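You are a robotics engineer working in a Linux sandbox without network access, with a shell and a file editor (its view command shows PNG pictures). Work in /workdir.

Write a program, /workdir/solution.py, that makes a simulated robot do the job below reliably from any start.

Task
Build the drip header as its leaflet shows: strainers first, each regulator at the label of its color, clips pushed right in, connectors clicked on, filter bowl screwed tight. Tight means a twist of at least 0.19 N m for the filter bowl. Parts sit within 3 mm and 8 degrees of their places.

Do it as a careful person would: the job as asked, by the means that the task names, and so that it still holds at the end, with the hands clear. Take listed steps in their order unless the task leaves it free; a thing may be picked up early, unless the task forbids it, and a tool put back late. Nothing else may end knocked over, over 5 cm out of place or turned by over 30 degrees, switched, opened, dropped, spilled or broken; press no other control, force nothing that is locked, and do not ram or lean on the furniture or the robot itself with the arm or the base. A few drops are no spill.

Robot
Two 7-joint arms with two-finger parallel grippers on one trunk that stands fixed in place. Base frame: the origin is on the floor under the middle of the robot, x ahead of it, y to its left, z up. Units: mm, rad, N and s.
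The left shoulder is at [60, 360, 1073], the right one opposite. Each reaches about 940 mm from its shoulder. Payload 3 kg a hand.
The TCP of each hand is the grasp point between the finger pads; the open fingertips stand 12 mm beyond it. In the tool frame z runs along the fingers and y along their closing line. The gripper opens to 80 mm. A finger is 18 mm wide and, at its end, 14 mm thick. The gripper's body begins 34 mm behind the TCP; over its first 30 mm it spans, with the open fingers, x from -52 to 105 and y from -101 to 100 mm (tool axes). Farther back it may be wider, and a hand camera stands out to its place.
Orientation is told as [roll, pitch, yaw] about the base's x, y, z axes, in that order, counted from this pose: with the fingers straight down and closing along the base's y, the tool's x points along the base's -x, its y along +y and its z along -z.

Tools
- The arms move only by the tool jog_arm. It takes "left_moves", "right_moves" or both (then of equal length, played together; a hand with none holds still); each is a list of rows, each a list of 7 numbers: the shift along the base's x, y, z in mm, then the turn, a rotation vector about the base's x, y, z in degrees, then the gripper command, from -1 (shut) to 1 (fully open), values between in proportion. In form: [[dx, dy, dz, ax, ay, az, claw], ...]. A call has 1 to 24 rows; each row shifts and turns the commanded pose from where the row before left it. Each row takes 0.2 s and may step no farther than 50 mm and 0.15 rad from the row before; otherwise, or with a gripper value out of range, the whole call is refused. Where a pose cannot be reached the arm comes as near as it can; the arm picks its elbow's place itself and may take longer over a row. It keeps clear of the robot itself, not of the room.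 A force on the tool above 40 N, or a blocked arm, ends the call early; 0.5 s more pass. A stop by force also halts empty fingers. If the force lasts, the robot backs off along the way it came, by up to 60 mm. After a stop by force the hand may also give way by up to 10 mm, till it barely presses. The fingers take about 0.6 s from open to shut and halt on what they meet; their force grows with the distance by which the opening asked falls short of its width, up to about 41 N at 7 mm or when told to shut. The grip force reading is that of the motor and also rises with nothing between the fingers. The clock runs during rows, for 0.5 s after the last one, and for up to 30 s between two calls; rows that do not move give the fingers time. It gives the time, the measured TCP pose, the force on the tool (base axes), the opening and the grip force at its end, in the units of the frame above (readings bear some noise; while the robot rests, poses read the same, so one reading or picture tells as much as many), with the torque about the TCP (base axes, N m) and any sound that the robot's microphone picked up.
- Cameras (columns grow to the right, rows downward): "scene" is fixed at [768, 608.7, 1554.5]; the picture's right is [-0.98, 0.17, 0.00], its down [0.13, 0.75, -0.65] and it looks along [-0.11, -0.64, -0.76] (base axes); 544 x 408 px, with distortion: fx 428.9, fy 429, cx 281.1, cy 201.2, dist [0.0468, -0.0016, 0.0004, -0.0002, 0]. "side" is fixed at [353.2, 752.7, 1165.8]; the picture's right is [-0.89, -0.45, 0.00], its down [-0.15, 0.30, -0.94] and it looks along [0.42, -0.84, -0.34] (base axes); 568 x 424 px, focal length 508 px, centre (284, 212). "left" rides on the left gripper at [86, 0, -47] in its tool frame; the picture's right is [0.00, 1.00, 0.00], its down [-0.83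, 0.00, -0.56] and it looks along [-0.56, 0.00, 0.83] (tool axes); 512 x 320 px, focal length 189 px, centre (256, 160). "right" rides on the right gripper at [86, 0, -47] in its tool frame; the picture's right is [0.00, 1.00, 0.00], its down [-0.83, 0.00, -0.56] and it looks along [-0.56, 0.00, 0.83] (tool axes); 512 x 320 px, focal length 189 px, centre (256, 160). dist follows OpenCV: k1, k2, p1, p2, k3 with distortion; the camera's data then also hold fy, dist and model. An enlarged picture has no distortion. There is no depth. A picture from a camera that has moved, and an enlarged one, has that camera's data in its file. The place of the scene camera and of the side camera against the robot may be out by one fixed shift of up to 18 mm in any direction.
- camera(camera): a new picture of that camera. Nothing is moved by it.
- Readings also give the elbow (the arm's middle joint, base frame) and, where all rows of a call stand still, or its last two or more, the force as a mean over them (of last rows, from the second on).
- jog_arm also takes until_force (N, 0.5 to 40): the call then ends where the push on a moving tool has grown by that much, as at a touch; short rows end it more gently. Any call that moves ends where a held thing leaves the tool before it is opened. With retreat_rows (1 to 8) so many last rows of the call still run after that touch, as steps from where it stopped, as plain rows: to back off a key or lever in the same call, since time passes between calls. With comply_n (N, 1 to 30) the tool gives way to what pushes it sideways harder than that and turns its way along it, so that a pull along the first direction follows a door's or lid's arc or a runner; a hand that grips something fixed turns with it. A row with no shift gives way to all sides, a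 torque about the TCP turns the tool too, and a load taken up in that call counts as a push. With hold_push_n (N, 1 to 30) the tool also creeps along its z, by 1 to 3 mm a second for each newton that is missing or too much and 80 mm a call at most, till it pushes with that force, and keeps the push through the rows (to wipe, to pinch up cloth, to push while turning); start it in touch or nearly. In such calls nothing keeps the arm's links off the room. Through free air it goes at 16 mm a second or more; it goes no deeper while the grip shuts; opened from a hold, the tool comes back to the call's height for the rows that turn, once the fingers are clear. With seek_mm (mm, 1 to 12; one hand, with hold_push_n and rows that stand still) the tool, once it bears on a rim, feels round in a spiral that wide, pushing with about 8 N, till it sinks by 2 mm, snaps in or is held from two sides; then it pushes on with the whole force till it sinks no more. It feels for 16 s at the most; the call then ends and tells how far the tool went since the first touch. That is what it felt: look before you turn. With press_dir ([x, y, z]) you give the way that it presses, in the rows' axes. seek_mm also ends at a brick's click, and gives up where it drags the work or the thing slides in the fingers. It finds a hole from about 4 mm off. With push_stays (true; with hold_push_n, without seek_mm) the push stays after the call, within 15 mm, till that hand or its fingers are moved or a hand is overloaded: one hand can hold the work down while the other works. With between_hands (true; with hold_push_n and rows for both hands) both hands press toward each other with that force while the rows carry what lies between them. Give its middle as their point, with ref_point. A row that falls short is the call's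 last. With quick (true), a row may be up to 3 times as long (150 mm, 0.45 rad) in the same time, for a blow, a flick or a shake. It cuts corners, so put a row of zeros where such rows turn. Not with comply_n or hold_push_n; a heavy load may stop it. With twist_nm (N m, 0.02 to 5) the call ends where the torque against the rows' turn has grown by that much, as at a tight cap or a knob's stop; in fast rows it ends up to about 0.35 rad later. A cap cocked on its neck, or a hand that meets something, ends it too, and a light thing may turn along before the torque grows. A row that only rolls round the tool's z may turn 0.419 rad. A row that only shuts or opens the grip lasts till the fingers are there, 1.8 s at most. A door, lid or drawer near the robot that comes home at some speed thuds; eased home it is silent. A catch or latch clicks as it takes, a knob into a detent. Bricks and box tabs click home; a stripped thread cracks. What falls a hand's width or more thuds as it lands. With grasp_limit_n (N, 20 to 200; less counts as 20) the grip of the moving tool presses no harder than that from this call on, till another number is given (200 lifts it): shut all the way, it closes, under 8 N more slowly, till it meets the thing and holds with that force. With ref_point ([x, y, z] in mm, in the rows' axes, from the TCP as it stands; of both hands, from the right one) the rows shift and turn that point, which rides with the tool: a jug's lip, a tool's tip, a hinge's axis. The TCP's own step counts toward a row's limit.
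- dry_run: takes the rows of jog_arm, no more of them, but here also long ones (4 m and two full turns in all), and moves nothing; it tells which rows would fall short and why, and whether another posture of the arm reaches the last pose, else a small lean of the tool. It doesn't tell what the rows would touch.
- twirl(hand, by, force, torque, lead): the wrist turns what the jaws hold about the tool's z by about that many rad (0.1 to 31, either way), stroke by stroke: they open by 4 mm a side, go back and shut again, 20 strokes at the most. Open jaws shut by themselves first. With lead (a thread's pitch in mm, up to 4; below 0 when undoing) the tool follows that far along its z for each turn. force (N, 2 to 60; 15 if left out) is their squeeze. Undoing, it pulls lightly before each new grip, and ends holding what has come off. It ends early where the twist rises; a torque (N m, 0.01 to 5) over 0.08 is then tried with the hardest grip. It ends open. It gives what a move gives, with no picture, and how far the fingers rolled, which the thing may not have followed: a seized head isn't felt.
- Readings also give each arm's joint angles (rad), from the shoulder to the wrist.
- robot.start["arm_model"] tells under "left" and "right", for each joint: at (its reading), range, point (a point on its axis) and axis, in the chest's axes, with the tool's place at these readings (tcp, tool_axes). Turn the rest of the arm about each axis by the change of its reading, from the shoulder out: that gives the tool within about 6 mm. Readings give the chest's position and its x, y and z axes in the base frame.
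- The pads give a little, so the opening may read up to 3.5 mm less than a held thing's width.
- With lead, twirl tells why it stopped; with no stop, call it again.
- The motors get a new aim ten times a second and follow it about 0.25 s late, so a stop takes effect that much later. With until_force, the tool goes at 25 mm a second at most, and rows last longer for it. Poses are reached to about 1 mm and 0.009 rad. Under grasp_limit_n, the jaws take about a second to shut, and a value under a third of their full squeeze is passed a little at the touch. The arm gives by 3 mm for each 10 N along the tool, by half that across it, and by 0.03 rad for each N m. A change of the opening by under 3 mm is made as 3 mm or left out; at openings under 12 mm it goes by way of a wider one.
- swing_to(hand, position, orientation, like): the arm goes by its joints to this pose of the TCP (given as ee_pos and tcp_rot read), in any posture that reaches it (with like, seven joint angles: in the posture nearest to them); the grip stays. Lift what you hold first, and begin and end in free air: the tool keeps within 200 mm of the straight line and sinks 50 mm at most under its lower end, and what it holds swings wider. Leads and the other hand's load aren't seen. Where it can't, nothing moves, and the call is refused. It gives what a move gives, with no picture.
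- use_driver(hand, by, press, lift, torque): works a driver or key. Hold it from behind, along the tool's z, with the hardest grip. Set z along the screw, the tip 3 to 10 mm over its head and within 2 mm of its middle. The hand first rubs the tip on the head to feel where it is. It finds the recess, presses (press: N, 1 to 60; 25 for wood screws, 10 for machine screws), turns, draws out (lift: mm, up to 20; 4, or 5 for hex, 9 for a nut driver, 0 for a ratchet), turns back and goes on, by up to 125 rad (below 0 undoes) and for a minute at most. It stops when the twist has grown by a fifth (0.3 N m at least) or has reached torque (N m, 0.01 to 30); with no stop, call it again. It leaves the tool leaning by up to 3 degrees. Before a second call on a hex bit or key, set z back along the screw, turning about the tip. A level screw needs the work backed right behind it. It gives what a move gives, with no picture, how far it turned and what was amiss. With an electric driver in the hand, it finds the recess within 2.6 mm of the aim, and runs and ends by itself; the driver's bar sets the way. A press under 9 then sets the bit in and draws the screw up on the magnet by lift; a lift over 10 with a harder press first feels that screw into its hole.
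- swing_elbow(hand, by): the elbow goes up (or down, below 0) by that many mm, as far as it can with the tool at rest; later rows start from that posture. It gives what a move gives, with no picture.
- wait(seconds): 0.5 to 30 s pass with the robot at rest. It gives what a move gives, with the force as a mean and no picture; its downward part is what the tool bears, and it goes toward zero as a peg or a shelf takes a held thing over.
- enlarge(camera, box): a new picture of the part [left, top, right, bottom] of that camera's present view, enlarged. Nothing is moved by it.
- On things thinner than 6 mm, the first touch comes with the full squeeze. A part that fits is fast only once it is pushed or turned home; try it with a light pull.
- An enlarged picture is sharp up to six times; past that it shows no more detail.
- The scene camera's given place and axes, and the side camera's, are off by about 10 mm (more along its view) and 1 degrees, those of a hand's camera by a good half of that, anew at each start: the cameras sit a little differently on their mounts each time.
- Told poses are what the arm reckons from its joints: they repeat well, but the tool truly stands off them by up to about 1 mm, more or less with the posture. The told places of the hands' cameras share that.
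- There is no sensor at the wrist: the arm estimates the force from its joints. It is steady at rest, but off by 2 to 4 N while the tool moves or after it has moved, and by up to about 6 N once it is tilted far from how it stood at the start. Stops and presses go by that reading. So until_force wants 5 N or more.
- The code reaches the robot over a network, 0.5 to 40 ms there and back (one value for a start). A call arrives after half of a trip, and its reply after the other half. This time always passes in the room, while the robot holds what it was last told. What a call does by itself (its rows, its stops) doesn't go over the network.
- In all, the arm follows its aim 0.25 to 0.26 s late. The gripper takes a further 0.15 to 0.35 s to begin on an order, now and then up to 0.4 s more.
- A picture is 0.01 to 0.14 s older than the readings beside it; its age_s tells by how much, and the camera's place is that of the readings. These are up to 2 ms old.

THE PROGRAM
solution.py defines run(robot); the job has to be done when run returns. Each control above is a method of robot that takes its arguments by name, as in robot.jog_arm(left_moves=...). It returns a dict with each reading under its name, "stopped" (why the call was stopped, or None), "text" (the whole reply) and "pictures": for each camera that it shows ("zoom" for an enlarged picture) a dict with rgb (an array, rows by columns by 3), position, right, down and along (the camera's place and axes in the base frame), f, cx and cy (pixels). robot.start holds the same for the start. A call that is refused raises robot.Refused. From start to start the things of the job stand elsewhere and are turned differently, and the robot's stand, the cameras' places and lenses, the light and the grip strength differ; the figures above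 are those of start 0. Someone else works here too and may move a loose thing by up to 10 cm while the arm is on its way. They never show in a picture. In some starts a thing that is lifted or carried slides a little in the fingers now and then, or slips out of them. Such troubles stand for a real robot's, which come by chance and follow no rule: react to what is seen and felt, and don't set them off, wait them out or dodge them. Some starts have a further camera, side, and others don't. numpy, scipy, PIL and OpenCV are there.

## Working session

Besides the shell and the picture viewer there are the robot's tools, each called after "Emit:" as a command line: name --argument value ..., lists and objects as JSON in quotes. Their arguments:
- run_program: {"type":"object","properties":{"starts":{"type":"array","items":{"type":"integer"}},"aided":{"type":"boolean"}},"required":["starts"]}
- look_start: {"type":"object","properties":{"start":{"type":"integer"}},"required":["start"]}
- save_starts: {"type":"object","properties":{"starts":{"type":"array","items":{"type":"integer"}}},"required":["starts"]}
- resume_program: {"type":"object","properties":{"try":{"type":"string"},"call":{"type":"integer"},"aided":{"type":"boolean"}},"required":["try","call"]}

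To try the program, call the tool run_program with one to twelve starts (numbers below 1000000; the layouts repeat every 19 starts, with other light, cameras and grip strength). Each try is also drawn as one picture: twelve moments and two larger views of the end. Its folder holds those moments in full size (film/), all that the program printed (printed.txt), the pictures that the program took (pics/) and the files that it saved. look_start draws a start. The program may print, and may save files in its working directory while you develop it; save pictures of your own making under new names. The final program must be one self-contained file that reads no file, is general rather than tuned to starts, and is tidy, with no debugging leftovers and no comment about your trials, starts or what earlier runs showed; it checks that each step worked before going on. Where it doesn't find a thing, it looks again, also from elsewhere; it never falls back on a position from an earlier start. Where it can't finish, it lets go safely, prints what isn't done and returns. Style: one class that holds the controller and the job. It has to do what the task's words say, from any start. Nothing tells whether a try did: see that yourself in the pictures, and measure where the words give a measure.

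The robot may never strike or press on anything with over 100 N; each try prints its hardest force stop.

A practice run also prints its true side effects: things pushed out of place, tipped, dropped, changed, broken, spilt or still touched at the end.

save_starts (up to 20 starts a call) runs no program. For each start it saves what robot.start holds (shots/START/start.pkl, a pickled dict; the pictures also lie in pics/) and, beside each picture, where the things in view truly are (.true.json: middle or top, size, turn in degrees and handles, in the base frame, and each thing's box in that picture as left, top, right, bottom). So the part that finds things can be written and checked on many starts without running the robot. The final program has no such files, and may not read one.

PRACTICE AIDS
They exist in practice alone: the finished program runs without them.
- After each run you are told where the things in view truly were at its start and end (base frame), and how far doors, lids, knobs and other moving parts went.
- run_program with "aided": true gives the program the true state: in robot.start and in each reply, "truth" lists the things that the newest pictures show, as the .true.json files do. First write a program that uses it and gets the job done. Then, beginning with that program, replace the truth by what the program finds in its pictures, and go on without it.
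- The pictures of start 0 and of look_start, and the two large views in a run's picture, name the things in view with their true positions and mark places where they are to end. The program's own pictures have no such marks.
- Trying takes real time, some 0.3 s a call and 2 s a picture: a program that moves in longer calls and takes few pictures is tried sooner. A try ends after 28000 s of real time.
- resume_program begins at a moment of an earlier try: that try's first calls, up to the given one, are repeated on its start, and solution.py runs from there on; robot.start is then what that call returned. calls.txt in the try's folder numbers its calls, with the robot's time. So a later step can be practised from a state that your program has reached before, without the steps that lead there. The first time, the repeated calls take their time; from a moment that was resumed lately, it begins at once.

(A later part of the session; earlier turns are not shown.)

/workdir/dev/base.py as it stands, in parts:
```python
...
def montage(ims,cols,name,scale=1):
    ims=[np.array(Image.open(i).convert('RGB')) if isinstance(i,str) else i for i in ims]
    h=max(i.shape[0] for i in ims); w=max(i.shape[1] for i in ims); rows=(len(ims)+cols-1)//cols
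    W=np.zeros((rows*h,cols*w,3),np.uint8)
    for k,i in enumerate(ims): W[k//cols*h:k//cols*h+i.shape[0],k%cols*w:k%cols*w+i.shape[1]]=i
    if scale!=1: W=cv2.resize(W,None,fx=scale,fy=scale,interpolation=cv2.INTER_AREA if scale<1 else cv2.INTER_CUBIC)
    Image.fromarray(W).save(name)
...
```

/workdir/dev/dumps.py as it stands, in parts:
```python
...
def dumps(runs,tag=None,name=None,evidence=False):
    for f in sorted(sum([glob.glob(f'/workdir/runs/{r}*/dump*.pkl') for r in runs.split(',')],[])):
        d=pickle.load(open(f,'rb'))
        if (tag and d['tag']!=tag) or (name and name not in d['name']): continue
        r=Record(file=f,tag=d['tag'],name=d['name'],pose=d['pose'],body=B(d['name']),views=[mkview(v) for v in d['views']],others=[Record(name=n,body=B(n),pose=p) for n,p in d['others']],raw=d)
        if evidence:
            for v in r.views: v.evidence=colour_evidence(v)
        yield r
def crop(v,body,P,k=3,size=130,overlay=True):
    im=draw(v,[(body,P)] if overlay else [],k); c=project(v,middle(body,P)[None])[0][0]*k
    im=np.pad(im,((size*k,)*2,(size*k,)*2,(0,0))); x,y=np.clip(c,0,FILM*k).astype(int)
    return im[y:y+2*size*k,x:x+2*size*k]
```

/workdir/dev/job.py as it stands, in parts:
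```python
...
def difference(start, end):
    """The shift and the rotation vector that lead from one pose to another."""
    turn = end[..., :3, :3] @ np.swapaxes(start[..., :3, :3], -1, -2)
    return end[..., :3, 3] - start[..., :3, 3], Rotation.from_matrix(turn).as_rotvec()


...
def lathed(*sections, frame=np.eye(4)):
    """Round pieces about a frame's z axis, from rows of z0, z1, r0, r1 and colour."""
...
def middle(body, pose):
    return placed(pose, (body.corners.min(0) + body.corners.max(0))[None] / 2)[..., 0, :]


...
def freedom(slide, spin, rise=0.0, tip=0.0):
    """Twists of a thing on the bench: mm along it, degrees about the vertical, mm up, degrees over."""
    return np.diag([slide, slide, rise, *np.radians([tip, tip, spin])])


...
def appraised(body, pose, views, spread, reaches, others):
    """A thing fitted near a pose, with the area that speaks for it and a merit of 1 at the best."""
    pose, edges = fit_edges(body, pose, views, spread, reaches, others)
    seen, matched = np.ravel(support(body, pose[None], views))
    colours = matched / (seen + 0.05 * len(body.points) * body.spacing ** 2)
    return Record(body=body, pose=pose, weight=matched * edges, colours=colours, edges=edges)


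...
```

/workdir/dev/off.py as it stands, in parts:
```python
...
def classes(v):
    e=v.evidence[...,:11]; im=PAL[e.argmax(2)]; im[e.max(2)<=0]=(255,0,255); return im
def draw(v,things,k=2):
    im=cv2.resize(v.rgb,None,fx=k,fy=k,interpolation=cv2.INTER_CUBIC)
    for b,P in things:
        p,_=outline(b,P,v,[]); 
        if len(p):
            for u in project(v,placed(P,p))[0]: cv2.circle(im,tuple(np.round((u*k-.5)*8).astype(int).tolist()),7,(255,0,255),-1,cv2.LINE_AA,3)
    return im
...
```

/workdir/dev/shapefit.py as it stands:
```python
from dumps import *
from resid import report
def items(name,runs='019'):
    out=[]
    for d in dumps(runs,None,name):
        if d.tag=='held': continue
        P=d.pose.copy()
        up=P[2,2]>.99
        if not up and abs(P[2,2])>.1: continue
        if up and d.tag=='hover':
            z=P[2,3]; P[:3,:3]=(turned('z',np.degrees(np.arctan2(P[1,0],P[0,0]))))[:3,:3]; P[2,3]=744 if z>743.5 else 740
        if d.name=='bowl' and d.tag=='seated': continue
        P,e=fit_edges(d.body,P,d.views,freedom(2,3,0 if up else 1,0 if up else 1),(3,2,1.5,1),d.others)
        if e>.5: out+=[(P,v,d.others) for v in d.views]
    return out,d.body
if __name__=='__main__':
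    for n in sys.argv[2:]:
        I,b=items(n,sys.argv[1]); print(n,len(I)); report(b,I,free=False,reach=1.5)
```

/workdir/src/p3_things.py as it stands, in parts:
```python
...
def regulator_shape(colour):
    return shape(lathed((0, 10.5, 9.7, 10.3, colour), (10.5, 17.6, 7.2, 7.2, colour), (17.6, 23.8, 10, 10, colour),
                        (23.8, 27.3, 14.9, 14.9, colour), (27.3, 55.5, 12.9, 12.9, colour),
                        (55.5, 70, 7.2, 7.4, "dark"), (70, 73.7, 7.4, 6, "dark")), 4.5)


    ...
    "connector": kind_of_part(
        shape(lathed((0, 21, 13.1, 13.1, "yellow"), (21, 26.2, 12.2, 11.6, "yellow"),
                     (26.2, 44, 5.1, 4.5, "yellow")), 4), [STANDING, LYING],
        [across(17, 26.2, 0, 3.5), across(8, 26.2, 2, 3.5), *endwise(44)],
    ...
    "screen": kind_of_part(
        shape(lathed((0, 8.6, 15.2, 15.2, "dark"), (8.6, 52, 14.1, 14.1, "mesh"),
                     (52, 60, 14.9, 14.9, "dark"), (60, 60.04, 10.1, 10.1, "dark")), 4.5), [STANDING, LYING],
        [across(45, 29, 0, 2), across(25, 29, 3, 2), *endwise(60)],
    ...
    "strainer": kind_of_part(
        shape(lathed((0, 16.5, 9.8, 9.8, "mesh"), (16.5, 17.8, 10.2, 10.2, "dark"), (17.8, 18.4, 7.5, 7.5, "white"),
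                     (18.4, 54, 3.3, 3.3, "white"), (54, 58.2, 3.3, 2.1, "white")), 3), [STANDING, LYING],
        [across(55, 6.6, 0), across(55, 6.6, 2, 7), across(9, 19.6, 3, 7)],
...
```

```bash
cd /workdir; python3 - <<'E'
import re
p='src/p3_things.py'; s=open(p).read()
s=s.replace('''lathed((0, 10.5, 9.7, 10.3, colour), (10.5, 17.6, 7.2, 7.2, colour), (17.6, 23.8, 10, 10, colour),
                        (23.8, 27.3, 14.9, 14.9, colour), (27.3, 55.5, 12.9, 12.9, colour),
                        (55.5, 70, 7.2, 7.4, "dark"), (70, 73.7, 7.4, 6, "dark")), 4.5)''','''lathed((0, 10.6, 9.5, 10, colour), (10.6, 17.6, 7, 7, colour), (17.6, 23.8, 9.8, 9.8, colour),
                        (23.8, 27.5, 15, 15, colour), (27.5, 55.7, 13, 13, colour),
                        (55.7, 71, 7.3, 7.5, "dark"), (71, 74, 7.5, 6.2, "dark")), 4.5)''')
s=s.replace('''lathed((0, 16.5, 9.8, 9.8, "mesh"), (16.5, 17.8, 10.2, 10.2, "dark"), (17.8, 18.4, 7.5, 7.5, "white"),
                     (18.4, 54, 3.3, 3.3, "white"), (54, 58.2, 3.3, 2.1, "white")), 3)''','''lathed((0, 16.4, 9.8, 9.8, "mesh"), (16.4, 18.4, 7.9, 7.9, "white"),
                     (18.4, 55.5, 3.4, 3.4, "white"), (55.5, 58.2, 3.4, 2.2, "white")), 3)''')
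s=s.replace('''lathed((0, 21, 13.1, 13.1, "yellow"), (21, 26.2, 12.2, 11.6, "yellow"),
                     (26.2, 44, 5.1, 4.5, "yellow")), 4)''','''lathed((0, 21, 13.3, 13.3, "yellow"), (21, 26.2, 12.6, 11.6, "yellow"),
                     (26.2, 44, 5.2, 4.4, "yellow")), 4)''')
s=s.replace('''lathed((0, 8.6, 15.2, 15.2, "dark"), (8.6, 52, 14.1, 14.1, "mesh"),
                     (52, 60, 14.9, 14.9, "dark"), (60, 60.04, 10.1, 10.1, "dark")), 4.5)''','''lathed((0, 8, 15, 15, "dark"), (8, 52, 14.2, 14.2, "mesh"),
                     (52, 60, 15, 15, "dark"), (60, 60.04, 10, 10, "dark")), 4.5)''')
open(p,'w').write(s)
E
dev/py dev/shapefit.py 019 regulator strainer connector screen
cat > /tmp/t.py <<'E'
from dumps import *
ims=[]
for n,t,idx in (('strainer','hover',(0,5)),('strainer','held',(0,)),('connector','hover',(0,5,9)),('connector','held',(0,)),('screen','held',(0,))):
    D=list(dumps('019_start19,019_start26,019_start27',t,n))
    for i in idx:
        d=D[i]; P=appraised(d.body,d.pose,d.views,freedom(2,3,2,2),(2,1.5,1),d.others).pose; ims.append(crop(d.views[-1],d.body,P,3,65))
montage(ims,4,'/tmp/a.png')
E
dev/py /tmp/t.py
```

```text
regulator 75
  circ r10 z10.6             n=   145 sharp=0.98 c=  25 med=0.23->0.16 d=[0.03 0.23]
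  circ r13 z27.5             n=   814 sharp=0.99 c=  17 med=0.12->0.11 d=[0.01 0.21]
  circ r13 z55.7             n=  1668 sharp=1.00 c=  26 med=0.12->0.12 d=[-0.02  0.02]
  circ r15 z23.8             n=   972 sharp=1.00 c=  28 med=0.17->0.17 d=[-0.02 -0.11]
  circ r15 z27.5             n=  1064 sharp=1.00 c=  27 med=0.11->0.10 d=[0.07 0.07]
  circ r6.2 z74              n=  1734 sharp=0.92 c=  21 med=0.27->0.28 d=[ 0.03 -0.  ]
  circ r7 z10.6              n=   119 sharp=1.00 c=  29 med=0.29->0.21 d=[-0.06  0.15]
  circ r7.3 z55.7            n=   875 sharp=1.00 c=  24 med=0.07->0.07 d=[0.04 0.06]
  circ r7.5 z71              n=  1690 sharp=0.82 c=  25 med=0.19->0.16 d=[-0.01 -0.48]
  circ r9.5 z0               n=   138 sharp=1.00 c=  38 med=0.26->0.23 d=[-0.22 -0.13]
  circ r9.8 z17.6            n=   111 sharp=1.00 c=  23 med=0.26->0.22 d=[-0.31  0.07]
  sil r13 z27.5-55.7         n=  2080 sharp=1.00 c=  25 med=0.11->0.09 d=[0.07 0.  ]
  sil r15 z23.8-27.5         n=   256 sharp=1.00 c=  28 med=0.06->0.06 d=[-0.02  0.  ]
  sil r7.3 z55.7-71          n=  1344 sharp=1.00 c=  23 med=0.07->0.06 d=[-0.01  0.  ]
  sil r9.5 z0-10.6           n=    96 sharp=1.00 c=  35 med=0.22->0.13 d=[0.16 0.  ]
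strainer 72
  circ r2.2 z58.2            n=  1728 sharp=0.94 c=  36 med=0.52->0.28 d=[-0.16  1.6 ]
  circ r3.4 z18.4            n=   716 sharp=0.98 c=  28 med=0.09->0.09 d=[0.02 0.33]
  circ r3.4 z55.5            n=  1728 sharp=0.87 c=  52 med=0.27->0.11 d=[ 0.01 -1.37]
  circ r7.9 z16.4            n=   952 sharp=1.00 c=  51 med=0.14->0.09 d=[-0.02  0.99]
  circ r7.9 z18.4            n=   985 sharp=1.00 c=  50 med=0.12->0.09 d=[-0.01 -0.7 ]
  circ r9.8 z0               n=   600 sharp=1.00 c=  36 med=0.11->0.09 d=[0.1  0.27]
  circ r9.8 z16.4            n=  1013 sharp=1.00 c=  38 med=0.11->0.11 d=[ 0.06 -0.26]
  sil r3.4 z18.4-55.5        n=  3502 sharp=1.00 c=  55 med=0.09->0.09 d=[-0.  0.]
  sil r9.8 z0-16.4           n=  1344 sharp=1.00 c=  39 med=0.09->0.09 d=[-0.02  0.  ]
connector 62
  circ r11.6 z26.2           n=  1103 sharp=0.99 c=  20 med=0.40->0.28 d=[-0.35 -0.11]
  circ r12.6 z21             n=   862 sharp=1.00 c=  31 med=0.34->0.33 d=[-0.06  0.11]
  circ r13.3 z0              n=   985 sharp=1.00 c=  26 med=0.15->0.16 d=[0.13 0.15]
  circ r13.3 z21             n=   973 sharp=1.00 c=  30 med=0.33->0.29 d=[ 0.14 -0.23]
  circ r4.4 z44              n=  1218 sharp=1.00 c=  30 med=0.20->0.20 d=[-0.15 -0.03]
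  circ r5.2 z26.2            n=   526 sharp=0.98 c=  24 med=0.29->0.22 d=[0.05 0.33]
  sil r12.6 z21-26.2         n=   329 sharp=0.99 c=  26 med=0.25->0.22 d=[0.23 0.  ]
  sil r13.3 z0-21            n=  1454 sharp=1.00 c=  24 med=0.13->0.12 d=[0.04 0.  ]
  sil r5.2 z26.2-44          n=  1278 sharp=1.00 c=  22 med=0.34->0.32 d=[0.1 0. ]
screen 15
  circ r10 z60               n=   360 sharp=0.99 c=  17 med=0.12->0.08 d=[ 0.08 -0.47]
  circ r14.2 z8              n=   166 sharp=1.00 c=  33 med=0.13->0.10 d=[0.09 0.15]
  circ r15 z0                n=   140 sharp=1.00 c=  32 med=0.18->0.15 d=[-0.1  0.3]
  circ r15 z52               n=   171 sharp=0.99 c=  27 med=0.17->0.11 d=[-0.06  0.71]
  circ r15 z60               n=   360 sharp=0.98 c=  42 med=0.11->0.14 d=[ 0.12 -0.18]
  circ r15 z8                n=   179 sharp=1.00 c=  32 med=0.55->0.34 d=[-0.35  1.51]
  sil r14.2 z8-52            n=   498 sharp=1.00 c=  27 med=0.22->0.18 d=[0.06 0.  ]
  sil r15 z0-8               n=   120 sharp=1.00 c=  32 med=0.43->0.47 d=[-0.07  0.  ]
  sil r15 z52-60             n=   120 sharp=0.94 c=  46 med=0.11->0.10 d=[-0.11  0.  ]Traceback (most recent call last):
  File "/tmp/t.py", line 6, in <module>
    d=D[i]; P=appraised(d.body,d.pose,d.views,freedom(2,3,2,2),(2,1.5,1),d.others).pose; ims.append(crop(d.views[-1],d.body,P,3,65))
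              ~~~~~~~~~^^^^^^^^^^^^^^^^^^^^^^^^^^^^^^^^^^^^^^^^^^^^^^^^^^^^^^^^^^^
  File "/workdir/dev/job.py", line 625, in appraised
    seen, matched = np.ravel(support(body, pose[None], views))
                             ~~~~~~~^^^^^^^^^^^^^^^^^^^^^^^^^
  File "/workdir/dev/job.py", line 474, in support
    matched[some] += (facing * sampled(view.evidence, pixels, inside, channels)).sum(1)
                                       ^^^^^^^^^^^^^
AttributeError: 'types.SimpleNamespace' object has no attribute 'evidence'
```

View /tmp/a.png

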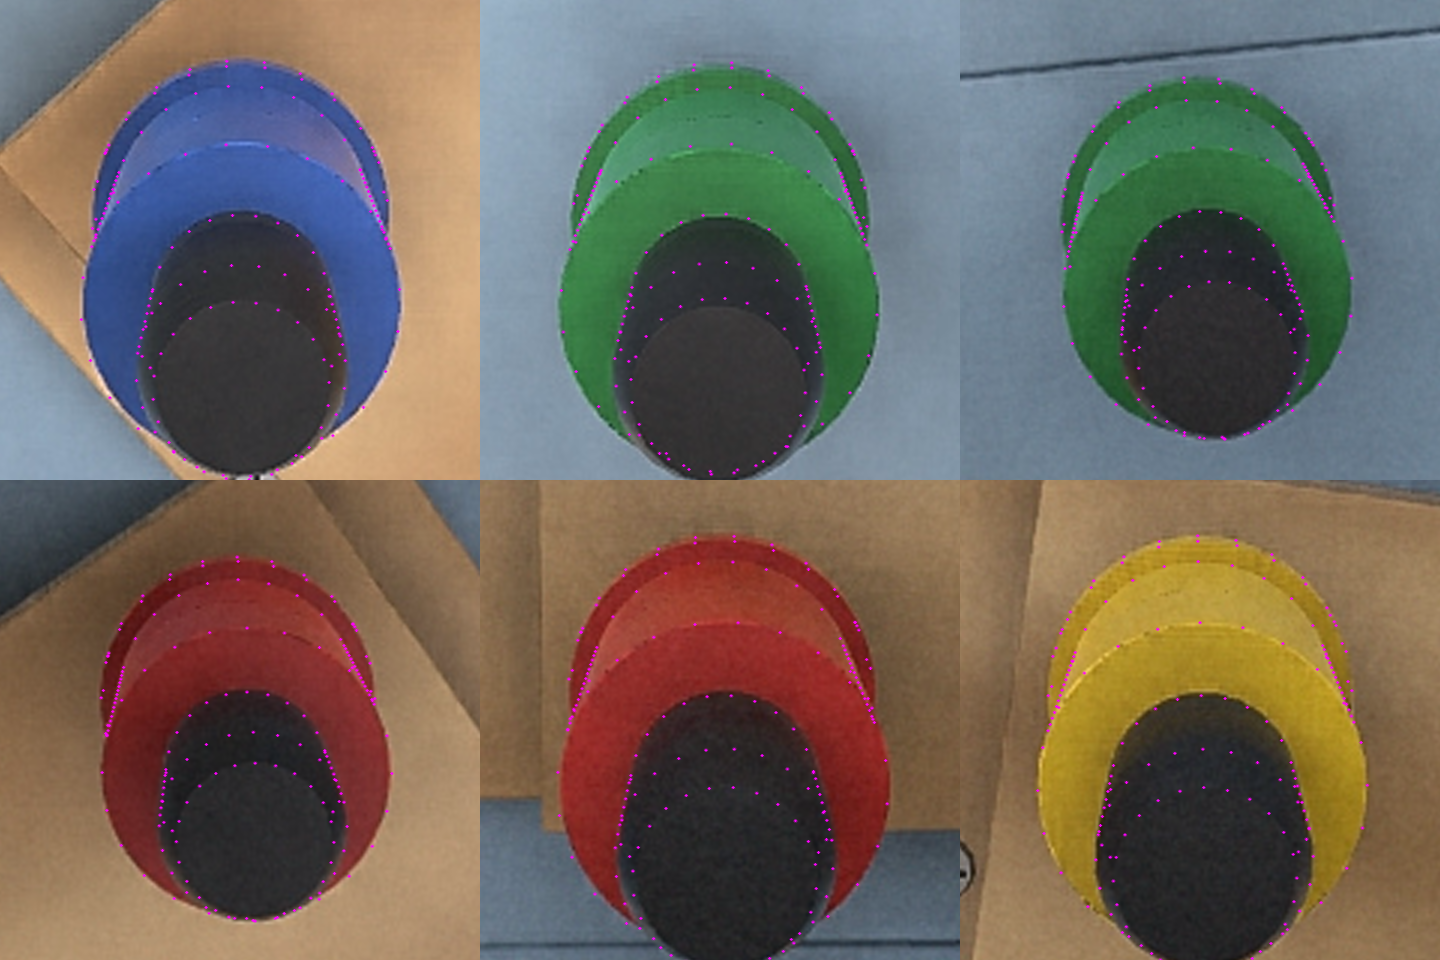

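```bash
cd /workdir; sed -i "s/t,n))/t,n,True))/" /tmp/t.py; dev/py /tmp/t.py
```

```text
(no output)
```

View /tmp/a.png

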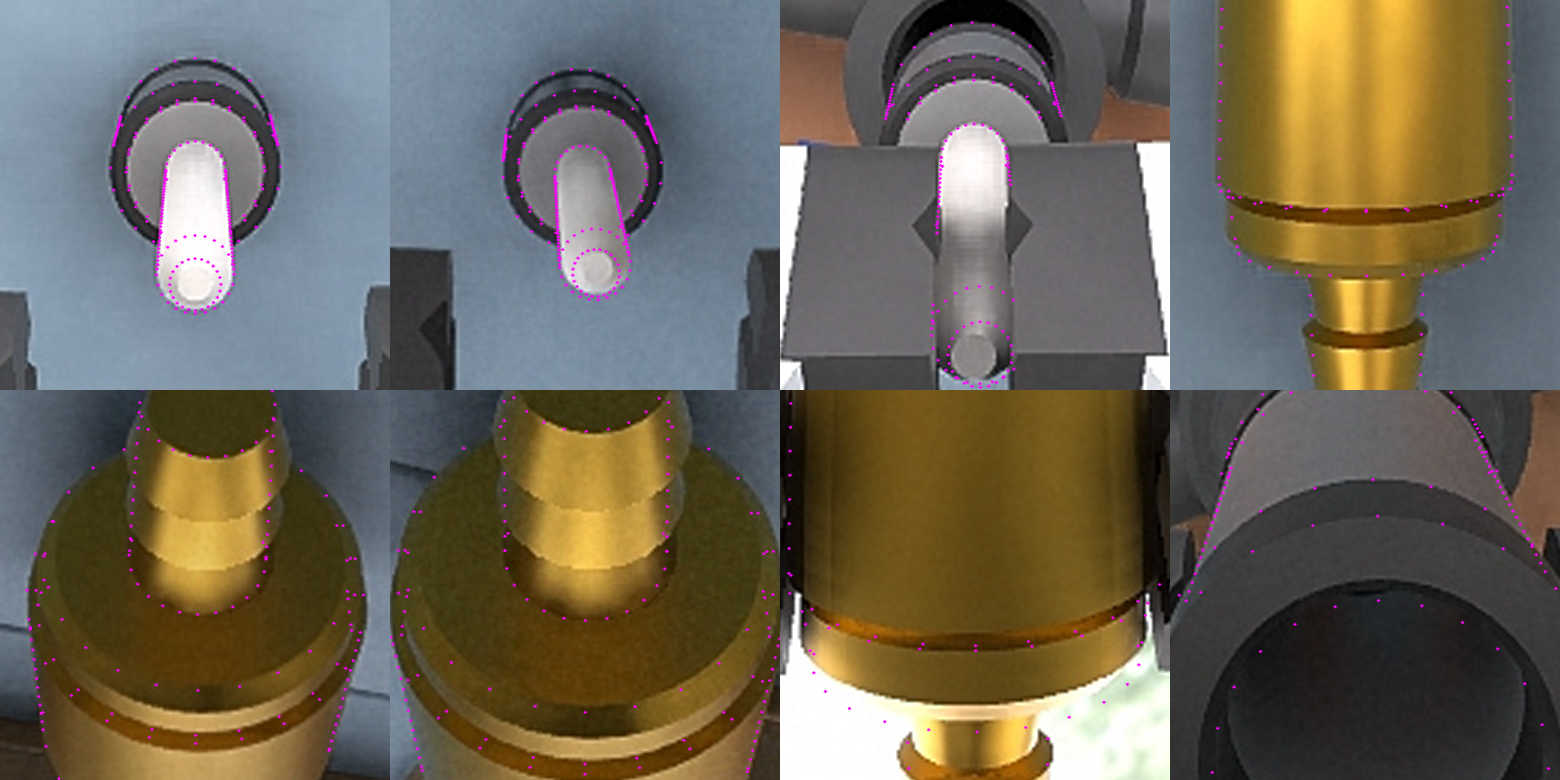

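```bash
cd /workdir; python3 - <<'E'
p='src/p3_things.py'; s=open(p).read()
s=s.replace('''(0, 16.4, 9.8, 9.8, "mesh"), (16.4, 18.4, 7.9, 7.9, "white"),
                     (18.4, 55.5, 3.4, 3.4, "white"), (55.5, 58.2, 3.4, 2.2, "white"))''','''(0, 16.3, 9.85, 9.85, "mesh"), (16.3, 17.6, 7.9, 7.9, "white"),
                     (17.6, 54.5, 3.4, 3.4, "white"), (54.5, 58.2, 3.4, 1.6, "white"))''')
s=s.replace('''(0, 21, 13.3, 13.3, "yellow"), (21, 26.2, 12.6, 11.6, "yellow"),
                     (26.2, 44, 5.2, 4.4, "yellow"))''','''(0, 20, 13.4, 13.4, "yellow"), (20, 25, 12.6, 12.6, "yellow"), (25, 26.2, 12.6, 11.2, "yellow"),
                     (26.2, 32, 5.3, 4.4, "yellow"), (32, 38, 5.7, 4.4, "yellow"), (38, 44, 5.7, 4.3, "yellow"))''')
s=s.replace('(60, 60.04, 10, 10, "dark")','(60, 60.04, 10.2, 10.2, "dark")')
s=s.replace('(17.6, 23.8, 9.8, 9.8, colour)','(17.6, 23.8, 9.5, 9.5, colour)').replace('(0, 10.6, 9.5, 10, colour)','(0, 10.6, 9.4, 10, colour)')
open(p,'w').write(s)
E
dev/py dev/shapefit.py 019 strainer connector screen
cat > /tmp/t.py <<'E'
from dumps import *
for n in ('strainer','regulator','clip','connector','screen'):
    R=[]
    for d in dumps('019','seated',n,True):
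        f=appraised(d.body,d.pose,d.views,freedom(1.5,3,2,2),(3,2,1.5,1,1),d.others)
        s,t=difference(d.pose,f.pose); R.append([*(middle(d.body,f.pose)-middle(d.body,d.pose)),np.degrees(np.linalg.norm(t[:2])),f.colours,f.edges])
    R=np.array(R); print(n,len(R),'mean',R.mean(0),'\n   min',R.min(0),'max',R.max(0))
E
dev/py /tmp/t.py
```

```text
strainer 72
  circ r1.6 z58.2            n=  1728 sharp=0.92 c=  28 med=0.22->0.23 d=[0.   0.17]
  circ r3.4 z17.6            n=   716 sharp=0.98 c=  28 med=0.12->0.09 d=[-0.    0.68]
  circ r3.4 z54.5            n=  1728 sharp=0.87 c=  53 med=0.16->0.14 d=[ 0.07 -0.85]
  circ r7.9 z16.3            n=   984 sharp=1.00 c=  50 med=0.13->0.09 d=[-0.01  0.88]
  circ r7.9 z17.6            n=   984 sharp=1.00 c=  51 med=0.09->0.09 d=[-0.   -0.23]
  circ r9.85 z0              n=   600 sharp=1.00 c=  37 med=0.10->0.09 d=[0.07 0.1 ]
  circ r9.85 z16.3           n=  1015 sharp=1.00 c=  38 med=0.12->0.12 d=[ 0.02 -0.4 ]
  sil r3.4 z17.6-54.5        n=  3456 sharp=1.00 c=  54 med=0.09->0.09 d=[-0.  0.]
  sil r3.4 z54.5-58.2        n=   432 sharp=0.81 c=  29 med=0.47->0.39 d=[1. 0.]
  sil r9.85 z0-16.3          n=  1344 sharp=1.00 c=  39 med=0.10->0.09 d=[-0.06  0.  ]
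connector 62
  circ r11.2 z26.2           n=  1058 sharp=0.99 c=  19 med=0.19->0.13 d=[-0.15 -0.13]
  circ r12.6 z20             n=   722 sharp=0.99 c=  31 med=0.49->0.12 d=[0.81 0.17]
  circ r12.6 z25             n=  1027 sharp=0.99 c=  24 med=0.32->0.15 d=[-0.01 -0.34]
  circ r13.4 z0              n=  1005 sharp=1.00 c=  26 med=0.12->0.12 d=[-0.01 -0.03]
  circ r13.4 z20             n=   932 sharp=1.00 c=  29 med=0.14->0.10 d=[0.11 0.15]
  circ r4.3 z44              n=  1210 sharp=1.00 c=  31 med=0.13->0.12 d=[-0.08 -0.03]
  circ r4.4 z32              n=   553 sharp=0.99 c=  23 med=0.14->0.11 d=[0.01 0.11]
  circ r4.4 z38              n=   581 sharp=0.98 c=  23 med=0.18->0.15 d=[0.07 0.1 ]
  circ r5.3 z26.2            n=   475 sharp=0.97 c=  22 med=0.32->0.18 d=[0.09 0.47]
  circ r5.7 z32              n=   992 sharp=0.99 c=  20 med=0.43->0.41 d=[-0.29  0.37]
  circ r5.7 z38              n=  1087 sharp=0.99 c=  20 med=0.39->0.31 d=[-0.19  0.53]
  sil r12.6 z20-25           n=   333 sharp=1.00 c=  26 med=0.32->0.21 d=[-0.14  0.  ]
  sil r13.4 z0-20            n=  1342 sharp=1.00 c=  24 med=0.12->0.12 d=[-0.04  0.  ]
  sil r5.3 z26.2-32          n=   310 sharp=0.99 c=  20 med=0.18->0.17 d=[0.07 0.  ]
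  sil r5.7 z32-38            n=   420 sharp=1.00 c=  23 med=0.12->0.12 d=[-0.05  0.  ]
  sil r5.7 z38-44            n=   480 sharp=1.00 c=  26 med=0.12->0.11 d=[-0.05  0.  ]
screen 15
  circ r10.2 z60             n=   360 sharp=1.00 c=  17 med=0.19->0.08 d=[-0.1  -0.54]
  circ r14.2 z8              n=   166 sharp=1.00 c=  33 med=0.14->0.10 d=[0.1  0.12]
  circ r15 z0                n=   140 sharp=1.00 c=  32 med=0.18->0.15 d=[-0.09  0.36]
  circ r15 z52               n=   171 sharp=0.99 c=  27 med=0.17->0.11 d=[-0.06  0.67]
  circ r15 z60               n=   360 sharp=0.98 c=  42 med=0.10->0.13 d=[ 0.1  -0.15]
  circ r15 z8                n=   179 sharp=1.00 c=  32 med=0.55->0.31 d=[-0.35  1.5 ]
  sil r14.2 z8-52            n=   498 sharp=1.00 c=  27 med=0.22->0.18 d=[0.06 0.  ]
  sil r15 z0-8               n=   120 sharp=1.00 c=  32 med=0.43->0.48 d=[-0.07  0.  ]
  sil r15 z52-60             n=   120 sharp=0.94 c=  46 med=0.10->0.09 d=[-0.1  0. ]
strainer 24 mean [ 0.15 -0.06  0.38  0.46  0.16  0.84] 
   min [-0.39 -0.8  -0.29  0.03  0.11  0.71] max [0.7  0.65 1.28 1.45 0.24 0.93]
regulator 23 mean [0.1  0.07 0.36 0.2  0.49 0.93] 
   min [-0.83 -0.56 -0.53  0.04  0.43  0.9 ] max [0.84 0.86 0.84 0.56 0.62 0.98]
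clip 20 mean [-0.09 -0.07 -0.59  1.74 -0.15  0.97] 
   min [-1.53 -0.77 -1.34  0.37 -0.42  0.87] max [0.91 0.71 0.65 2.65 0.33 1.  ]
connector 20 mean [-0.03 -0.11  0.46  0.82  0.66  0.96] 
   min [-0.9  -1.17 -0.35  0.14  0.56  0.91] max [1.13 0.69 1.72 5.41 0.76 1.  ]
screen 5 mean [-0.14  0.01  0.03  0.8   0.76  0.94] 
   min [-0.52 -0.58 -0.68  0.28  0.74  0.9 ] max [0.93 0.63 2.03 1.78 0.78 0.98]
```

```bash
cd /workdir; python3 - <<'E'
p='src/p3_things.py'; s=open(p).read()
s=s.replace('(0, 20, 13.4, 13.4, "yellow"), (20, 25, 12.6, 12.6, "yellow"), (25, 26.2, 12.6, 11.2, "yellow")','(0, 20.1, 13.45, 13.45, "yellow"), (20.1, 24.7, 12.6, 12.6, "yellow"), (24.7, 26.2, 12.6, 11.1, "yellow")')
s=s.replace('(60, 60.04, 10.2, 10.2, "dark")','(60, 60.04, 10.1, 10.1, "dark")')
open(p,'w').write(s)
E
cat > /tmp/t.py <<'E'
from dumps import *
ims=[]
D=list(dumps('019_start19',None,'clip',True))
for d in D[:8]:
    v=d.views[-1]; print(d.tag,d.file[-11:]); ims.append(draw(v,[(d.body,d.pose)],1)); 
ims.append(classes(D[3].views[0]))
montage(ims,3,'/tmp/a.png')
E
dev/py /tmp/t.py
```

```text
hover dump029.pkl
held dump030.pkl
held dump031.pkl
seated dump032.pkl
hover dump033.pkl
held dump034.pkl
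held dump035.pkl
seated dump036.pkl
```

View /tmp/a.png

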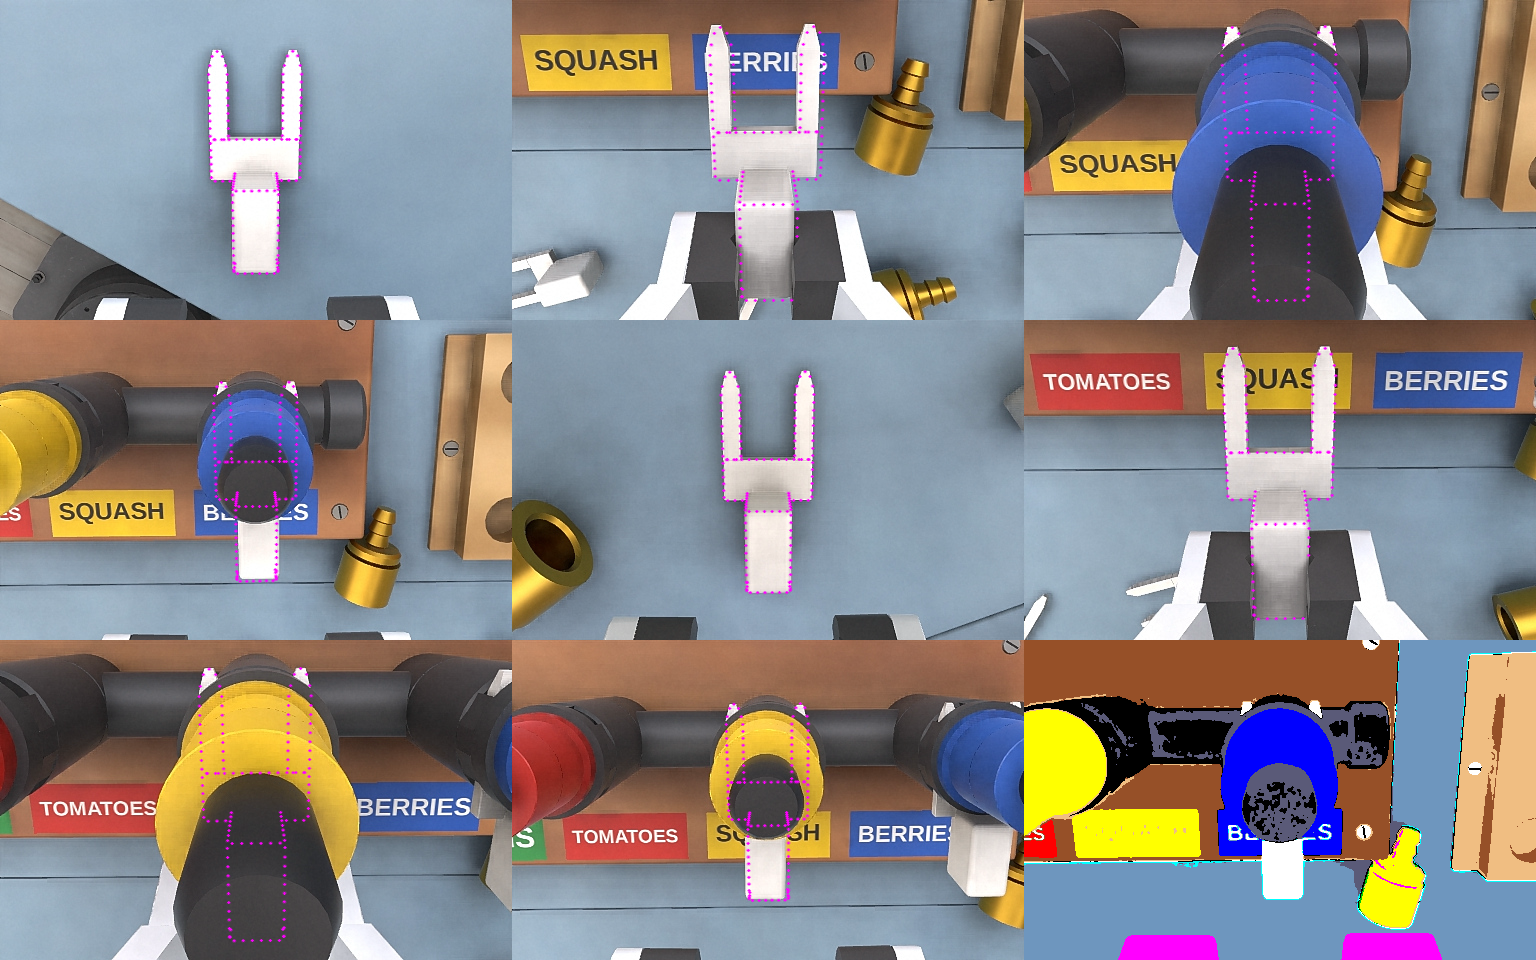

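```bash
cd /workdir; cat > /tmp/t.py <<'E'
from dumps import *
ims=[]
D=list(dumps('019_start19',None,'bowl',True))
for i,d in enumerate(D): print(i,d.tag,d.file[-11:])
for i in (0,1,2,3,4,8,9,10,11):
    d=D[i]; v=d.views[-1]; ims.append(draw(v,[(d.body,d.pose)],1)); 
montage(ims,3,'/tmp/a.png')
E
dev/py /tmp/t.py
```

```text
0 hover dump071.pkl
1 held dump072.pkl
2 hover dump073.pkl
3 held dump074.pkl
4 held dump075.pkl
5 held dump076.pkl
6 held dump077.pkl
7 held dump078.pkl
8 held dump079.pkl
9 hover dump080.pkl
10 held dump081.pkl
11 seated dump082.pkl
12 seated dump083.pkl
```

View /tmp/a.png

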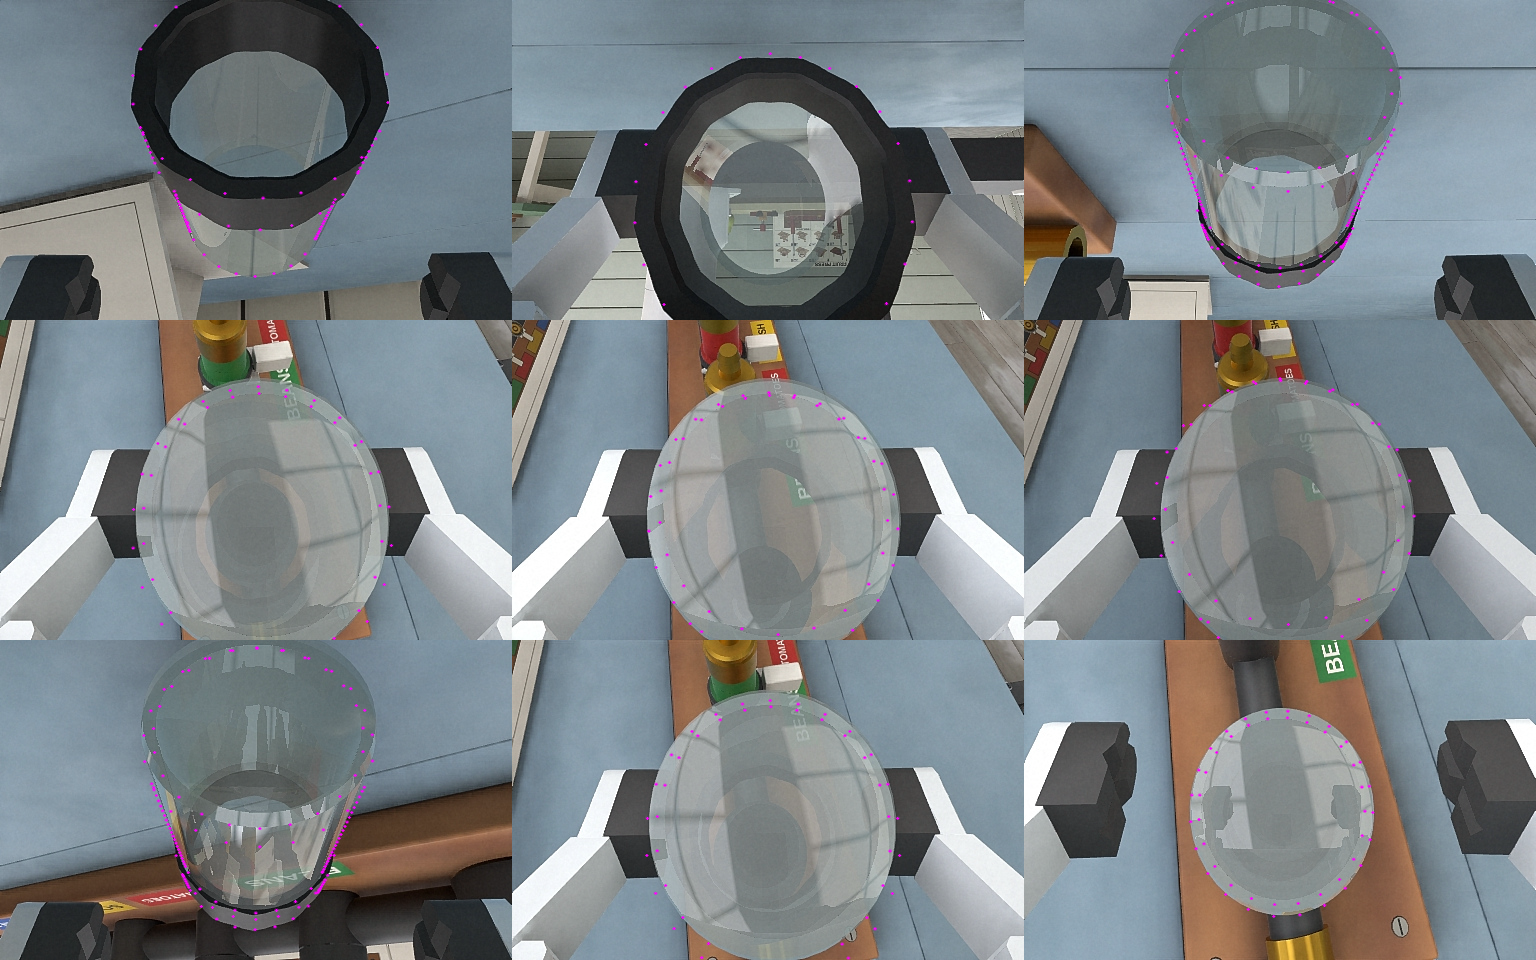

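```bash
cd /workdir; for s in 27 36; do echo == $s; grep -n -B9 -A5 "slid" runs/019_start$s/log.txt | grep -v "grip\|hover" | cut -c1-170; done; echo; for s in 26 27 32 36; do echo == $s;  grep -A12 "ERRAND.* bowl" runs/019_start$s/log.txt | grep -v "grip\|turn" | cut -c1-170; done; grep -h "eased\|pushed" runs/019_start36/log.txt | sort | uniq | awk '{print}' | grep -v "False" | head -40
```

```text
== 27
106- held [ 0.02  0.15 -0.6 ] [-0.36 -0.86  0.15] 0.95
107- header [0.08 0.14 0.54] 0.99
108- eased False 0.03 [-0.7 -1.7  0.9]
109- pushed True 0.12 [-2.1 -0.4  1. ] []
111- held [ 0.4  -0.09  0.16] [ 0.05  0.11 -0.07] 0.45
112: slid [ 3.26  0.31 -3.16] [-0.1  10.89  0.15] 0.55
113- missing -3.51
114- seated [ 0.35  0.64 -0.71] [ 0.03 -0.01 -0.  ] -0.42 0.96
115-ERRAND 527.1 clip left 0.36 -130.0 [645.64 145.4  756.29] [ 0.   -0.34 -0.94] [ 0.34 -0.   -0.94]
120- held [ 0.47  0.08 -0.3 ] [-0.3  -0.48  0.05] 0.95
121- header [-0.17  0.06  0.47] 0.98
122- eased False -0.08 [-0.9 -0.9  0.3]
123- pushed True -0.39 [-2.5 -0.6  1.2] []
125- held [ 0.34 -0.07  0.21] [ 0.02 -0.08 -0.02] 0.45
126: slid [  2.89  -0.43 -10.23] [ 0.12 12.02 -0.15] 0.7
127- missing -1.38
128- seated [ 0.97 -0.12 -0.47] [ 0.03 -0.01 -0.02] -0.39 0.96
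129-ERRAND 572.8 clip left 2.61 0.0 [ 678.41 -116.19  756.29] [ 0.  0. -1.] [ 0.  0. -1.]
== 36
140- held [-1.03  0.22  3.31] [-0.06 -3.55  0.19] 0.96
141- header [ 0.08 -0.17  0.16] 0.91
142- eased False -0.31 [ 0.6 -1.2 -1.4]
143- pushed True -0.31 [-0.9 -2.  -0.6] []
145- held [ 0.06 -0.11 -0.14] [ 0.02  0.32 -0.03] 0.4
146: slid [ 1.74  0.11 -1.7 ] [ 0.24 -7.26 -0.25] 0.8
147- missing -0.14
148- seated [ 0.01  0.53 -0.69] [ 0.01  0.   -0.01] -0.24 1.0
149-ERRAND 620.3 clip left 1.27 0.0 [657.89 241.62 756.55] [-0.34 -0.04 -0.94] [ 0.34 -0.   -0.94]
154- held [0.23 2.06 0.39] [-0.32 -0.81 -0.01] 0.94
155- header [-0.11 -0.49  0.28] 0.98
156- eased False -0.14 [ 0.5 -1.6 -1.3]
157- pushed True -0.37 [-1.3 -2.  -1. ] []
159- held [ 0.21 -0.01 -0.08] [ 0.01  0.23 -0.02] 0.45
160: slid [  8.99   0.01 -10.5 ] [ 0.   11.47 -0.03] 0.63
161- missing -6.9
162- seated [ 0.62 -0.46 -0.59] [ 0.01 -0.   -0.  ] -0.28 0.98
163-ERRAND 664.4 connector left 0.11 -130.0 [ 683.6  -105.24  756.75] [ 0.56 -0.14 -0.82] [ 0.54 -0.2  -0.82]
--
257- held [-0.08  0.01 -0.18] [-0.15 -0.53 -0.13] 0.83
258- missing 2.6
259- seated [-1.52 -0.14  0.62] [ 0.01  0.03 -0.  ] 0.75 0.91
260-ERRAND 904.1 bowl left 2.99 [648.62 372.98 765.55] [788.16 355.77 765.55] [-0.  0. -1.] [ 0. -0. -1.]
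265- held [0.24 0.02 0.61] [-0.   -1.63  0.08] 0.7
266: slid [ 5.48 -0.06 -0.05] [-0.   -6.07  0.11] 0.8
267-ERRAND 939.5 bowl left 0.6 90.0 [683.1  431.8  768.94] [-0.41 -0.71 -0.57] [ 0.56 -0.1  -0.82]

== 26
ERRAND 894.3 bowl left 0.02 90.0 [815.11 230.09 808.38] [ 0.57 -0.09 -0.82] [ 0.54 -0.2  -0.82]
 hover [ 0.33 -0.12 -0.49] [0. 0. 0.] 0.51 0.95
 hover [ 0.25 -0.07 -0.75] [0.   0.   0.01] 0.52 0.95
 held [ 0.61 -0.05 -1.27] [ 0.03 -0.27  0.04] 0.82
 header [ 0.06  0.11 -0.44] 0.85
 eased True 2.98 [-1.1 -0.4  0.4]
 seated [-0.09  1.79  2.26] [ 0.03  0.02 -0.03] 0.38 0.92
stroke 5.04 left 17 [ 0.34 -0.03 -0.94] [ 0.03 -0.34 -0.94] -0.34
== 27
ERRAND 904.2 bowl left 1.24 90.0 [853.65 328.63 765.29] [ 0.36  0.23 -0.91] [-0.   -0.91 -0.42]
 hover [-3.12 -0.94  0.71] [ 0.01 -0.02  0.01] 0.63 0.92
 hover [-3.11 -1.02  1.34] [ 0.02 -0.03  0.  ] 0.69 0.95
 held [ 1.05 -0.22 -0.28] [-0.07  1.04  0.16] 0.98
 header [0. 0. 0.] 0.0
 eased True 0.6 [-1.8  0.7 -1.3]
 seated [ 0.61  1.54 -0.02] [-0.01 -0.01  0.  ] 0.46 1.0
stroke 5.03 left 17 [ 0.34 -0.03 -0.94] [ 0.03 -0.34 -0.94] -0.34
== 32
ERRAND 834.0 bowl left 0.05 90.0 [767.72 249.22 807.76] [ 0.57 -0.07 -0.82] [ 0.54 -0.2  -0.82]
 hover [0.17 0.14 0.09] [ 0.01 -0.   -0.  ] 0.56 0.93
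 hover [ 0.08 -0.02  0.18] [ 0.01 -0.   -0.01] 0.58 0.91
 held [ 0.95 -0.28 -0.22] [-0.18 -1.2  -0.14] 0.86
 header [-0.08 -0.33 -0.16] 0.83
 eased True 1.69 [-1.1 -0.2  2. ]
 seated [-0.69  1.05  0.84] [0.02 0.02 0.  ] 0.39 0.87
stroke 5.04 left 17 [ 0.34 -0.03 -0.94] [ 0.03 -0.34 -0.94] -0.34
== 36
ERRAND 904.1 bowl left 2.99 [648.62 372.98 765.55] [788.16 355.77 765.55] [-0.  0. -1.] [ 0. -0. -1.]
 hover [ 1.69  1.19 -0.54] [-0.01  0.03  0.01] 0.53 0.71
 hover [ 1.66  1.09 -0.31] [-0.01  0.03  0.  ] 0.59 0.77
 held [0.24 0.02 0.61] [-0.   -1.63  0.08] 0.7
 slid [ 5.48 -0.06 -0.05] [-0.   -6.07  0.11] 0.8
ERRAND 939.5 bowl left 0.6 90.0 [683.1  431.8  768.94] [-0.41 -0.71 -0.57] [ 0.56 -0.1  -0.82]
 hover [-0.04  0.84 -1.28] [-0.01  0.01  0.  ] 0.51 0.88
 hover [-0.1   0.6  -1.47] [-0.02  0.01  0.  ] 0.58 0.93
 held [0.97 0.31 1.01] [-0.11  1.64  0.08] 0.93
 header [0. 0. 0.] 0.0
 eased True 0.18 [ 2.1 -2.4  0. ]
 seated [-0.39  0.24  1.25] [-0.01  0.01 -0.  ] 0.54 0.99
stroke 5.05 left 17 [-0.17  0.3  -0.94] [ 0.26  0.22 -0.94] 0.34
 eased True 0.18 [ 2.1 -2.4  0. ]
 eased True 10.85 [ 0.7 -1.   0.3]
 eased True 10.86 [1.3 0.4 2.9]
 eased True 11.15 [ 0.3 -3.7  2.2]
 eased True 14.53 [ 1.5 -0.7 -1.4]
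 eased True 14.63 [ 2.  -0.2  1.7]
 eased True 15.43 [ 1.5 -2.2  1.8]
 eased True 15.8 [ 2.7 -2.4  1.4]
 eased True 9.44 [0.  1.4 3.2]
 pushed True -0.13 [-3.4  0.1 -1.2] []
 pushed True -0.31 [-0.9 -2.  -0.6] []
 pushed True -0.37 [-1.3 -2.  -1. ] []
 pushed True -0.5 [1.  0.3 4.7] ['heard: snap']
 pushed True -0.76 [ 1.4 -3.2  1.3] ['heard: snap']
 pushed True -1.68 [0.  0.7 2.1] ['heard: snap']
 pushed True 0.1 [-3.1 -1.1 -0.7] []
 pushed True 0.63 [-0.7 -0.9  3.5] []
 pushed True 1.04 [ 0.5 -1.   1.8] []
 pushed True 1.1 [1.  0.8 0.9] []
 pushed True 1.48 [ 1.8 -3.3  0.1] ['heard: snap']
 pushed True 1.62 [ 1.  -2.2  0.1] []
 pushed True 1.63 [ 2.6 -0.7  1.8] []
 pushed True 1.79 [ 2.3 -3.5  1.2] []
 pushed True 1.93 [1.2 1.3 1.6] []
 pushed True 2.08 [1.6 1.8 0.3] []
 pushed True 2.26 [1.1 1.3 0.7] []
 pushed True 2.31 [ 3.1 -0.8  0.1] []
 pushed True 2.5 [ 3.  -0.6  0.8] []
```

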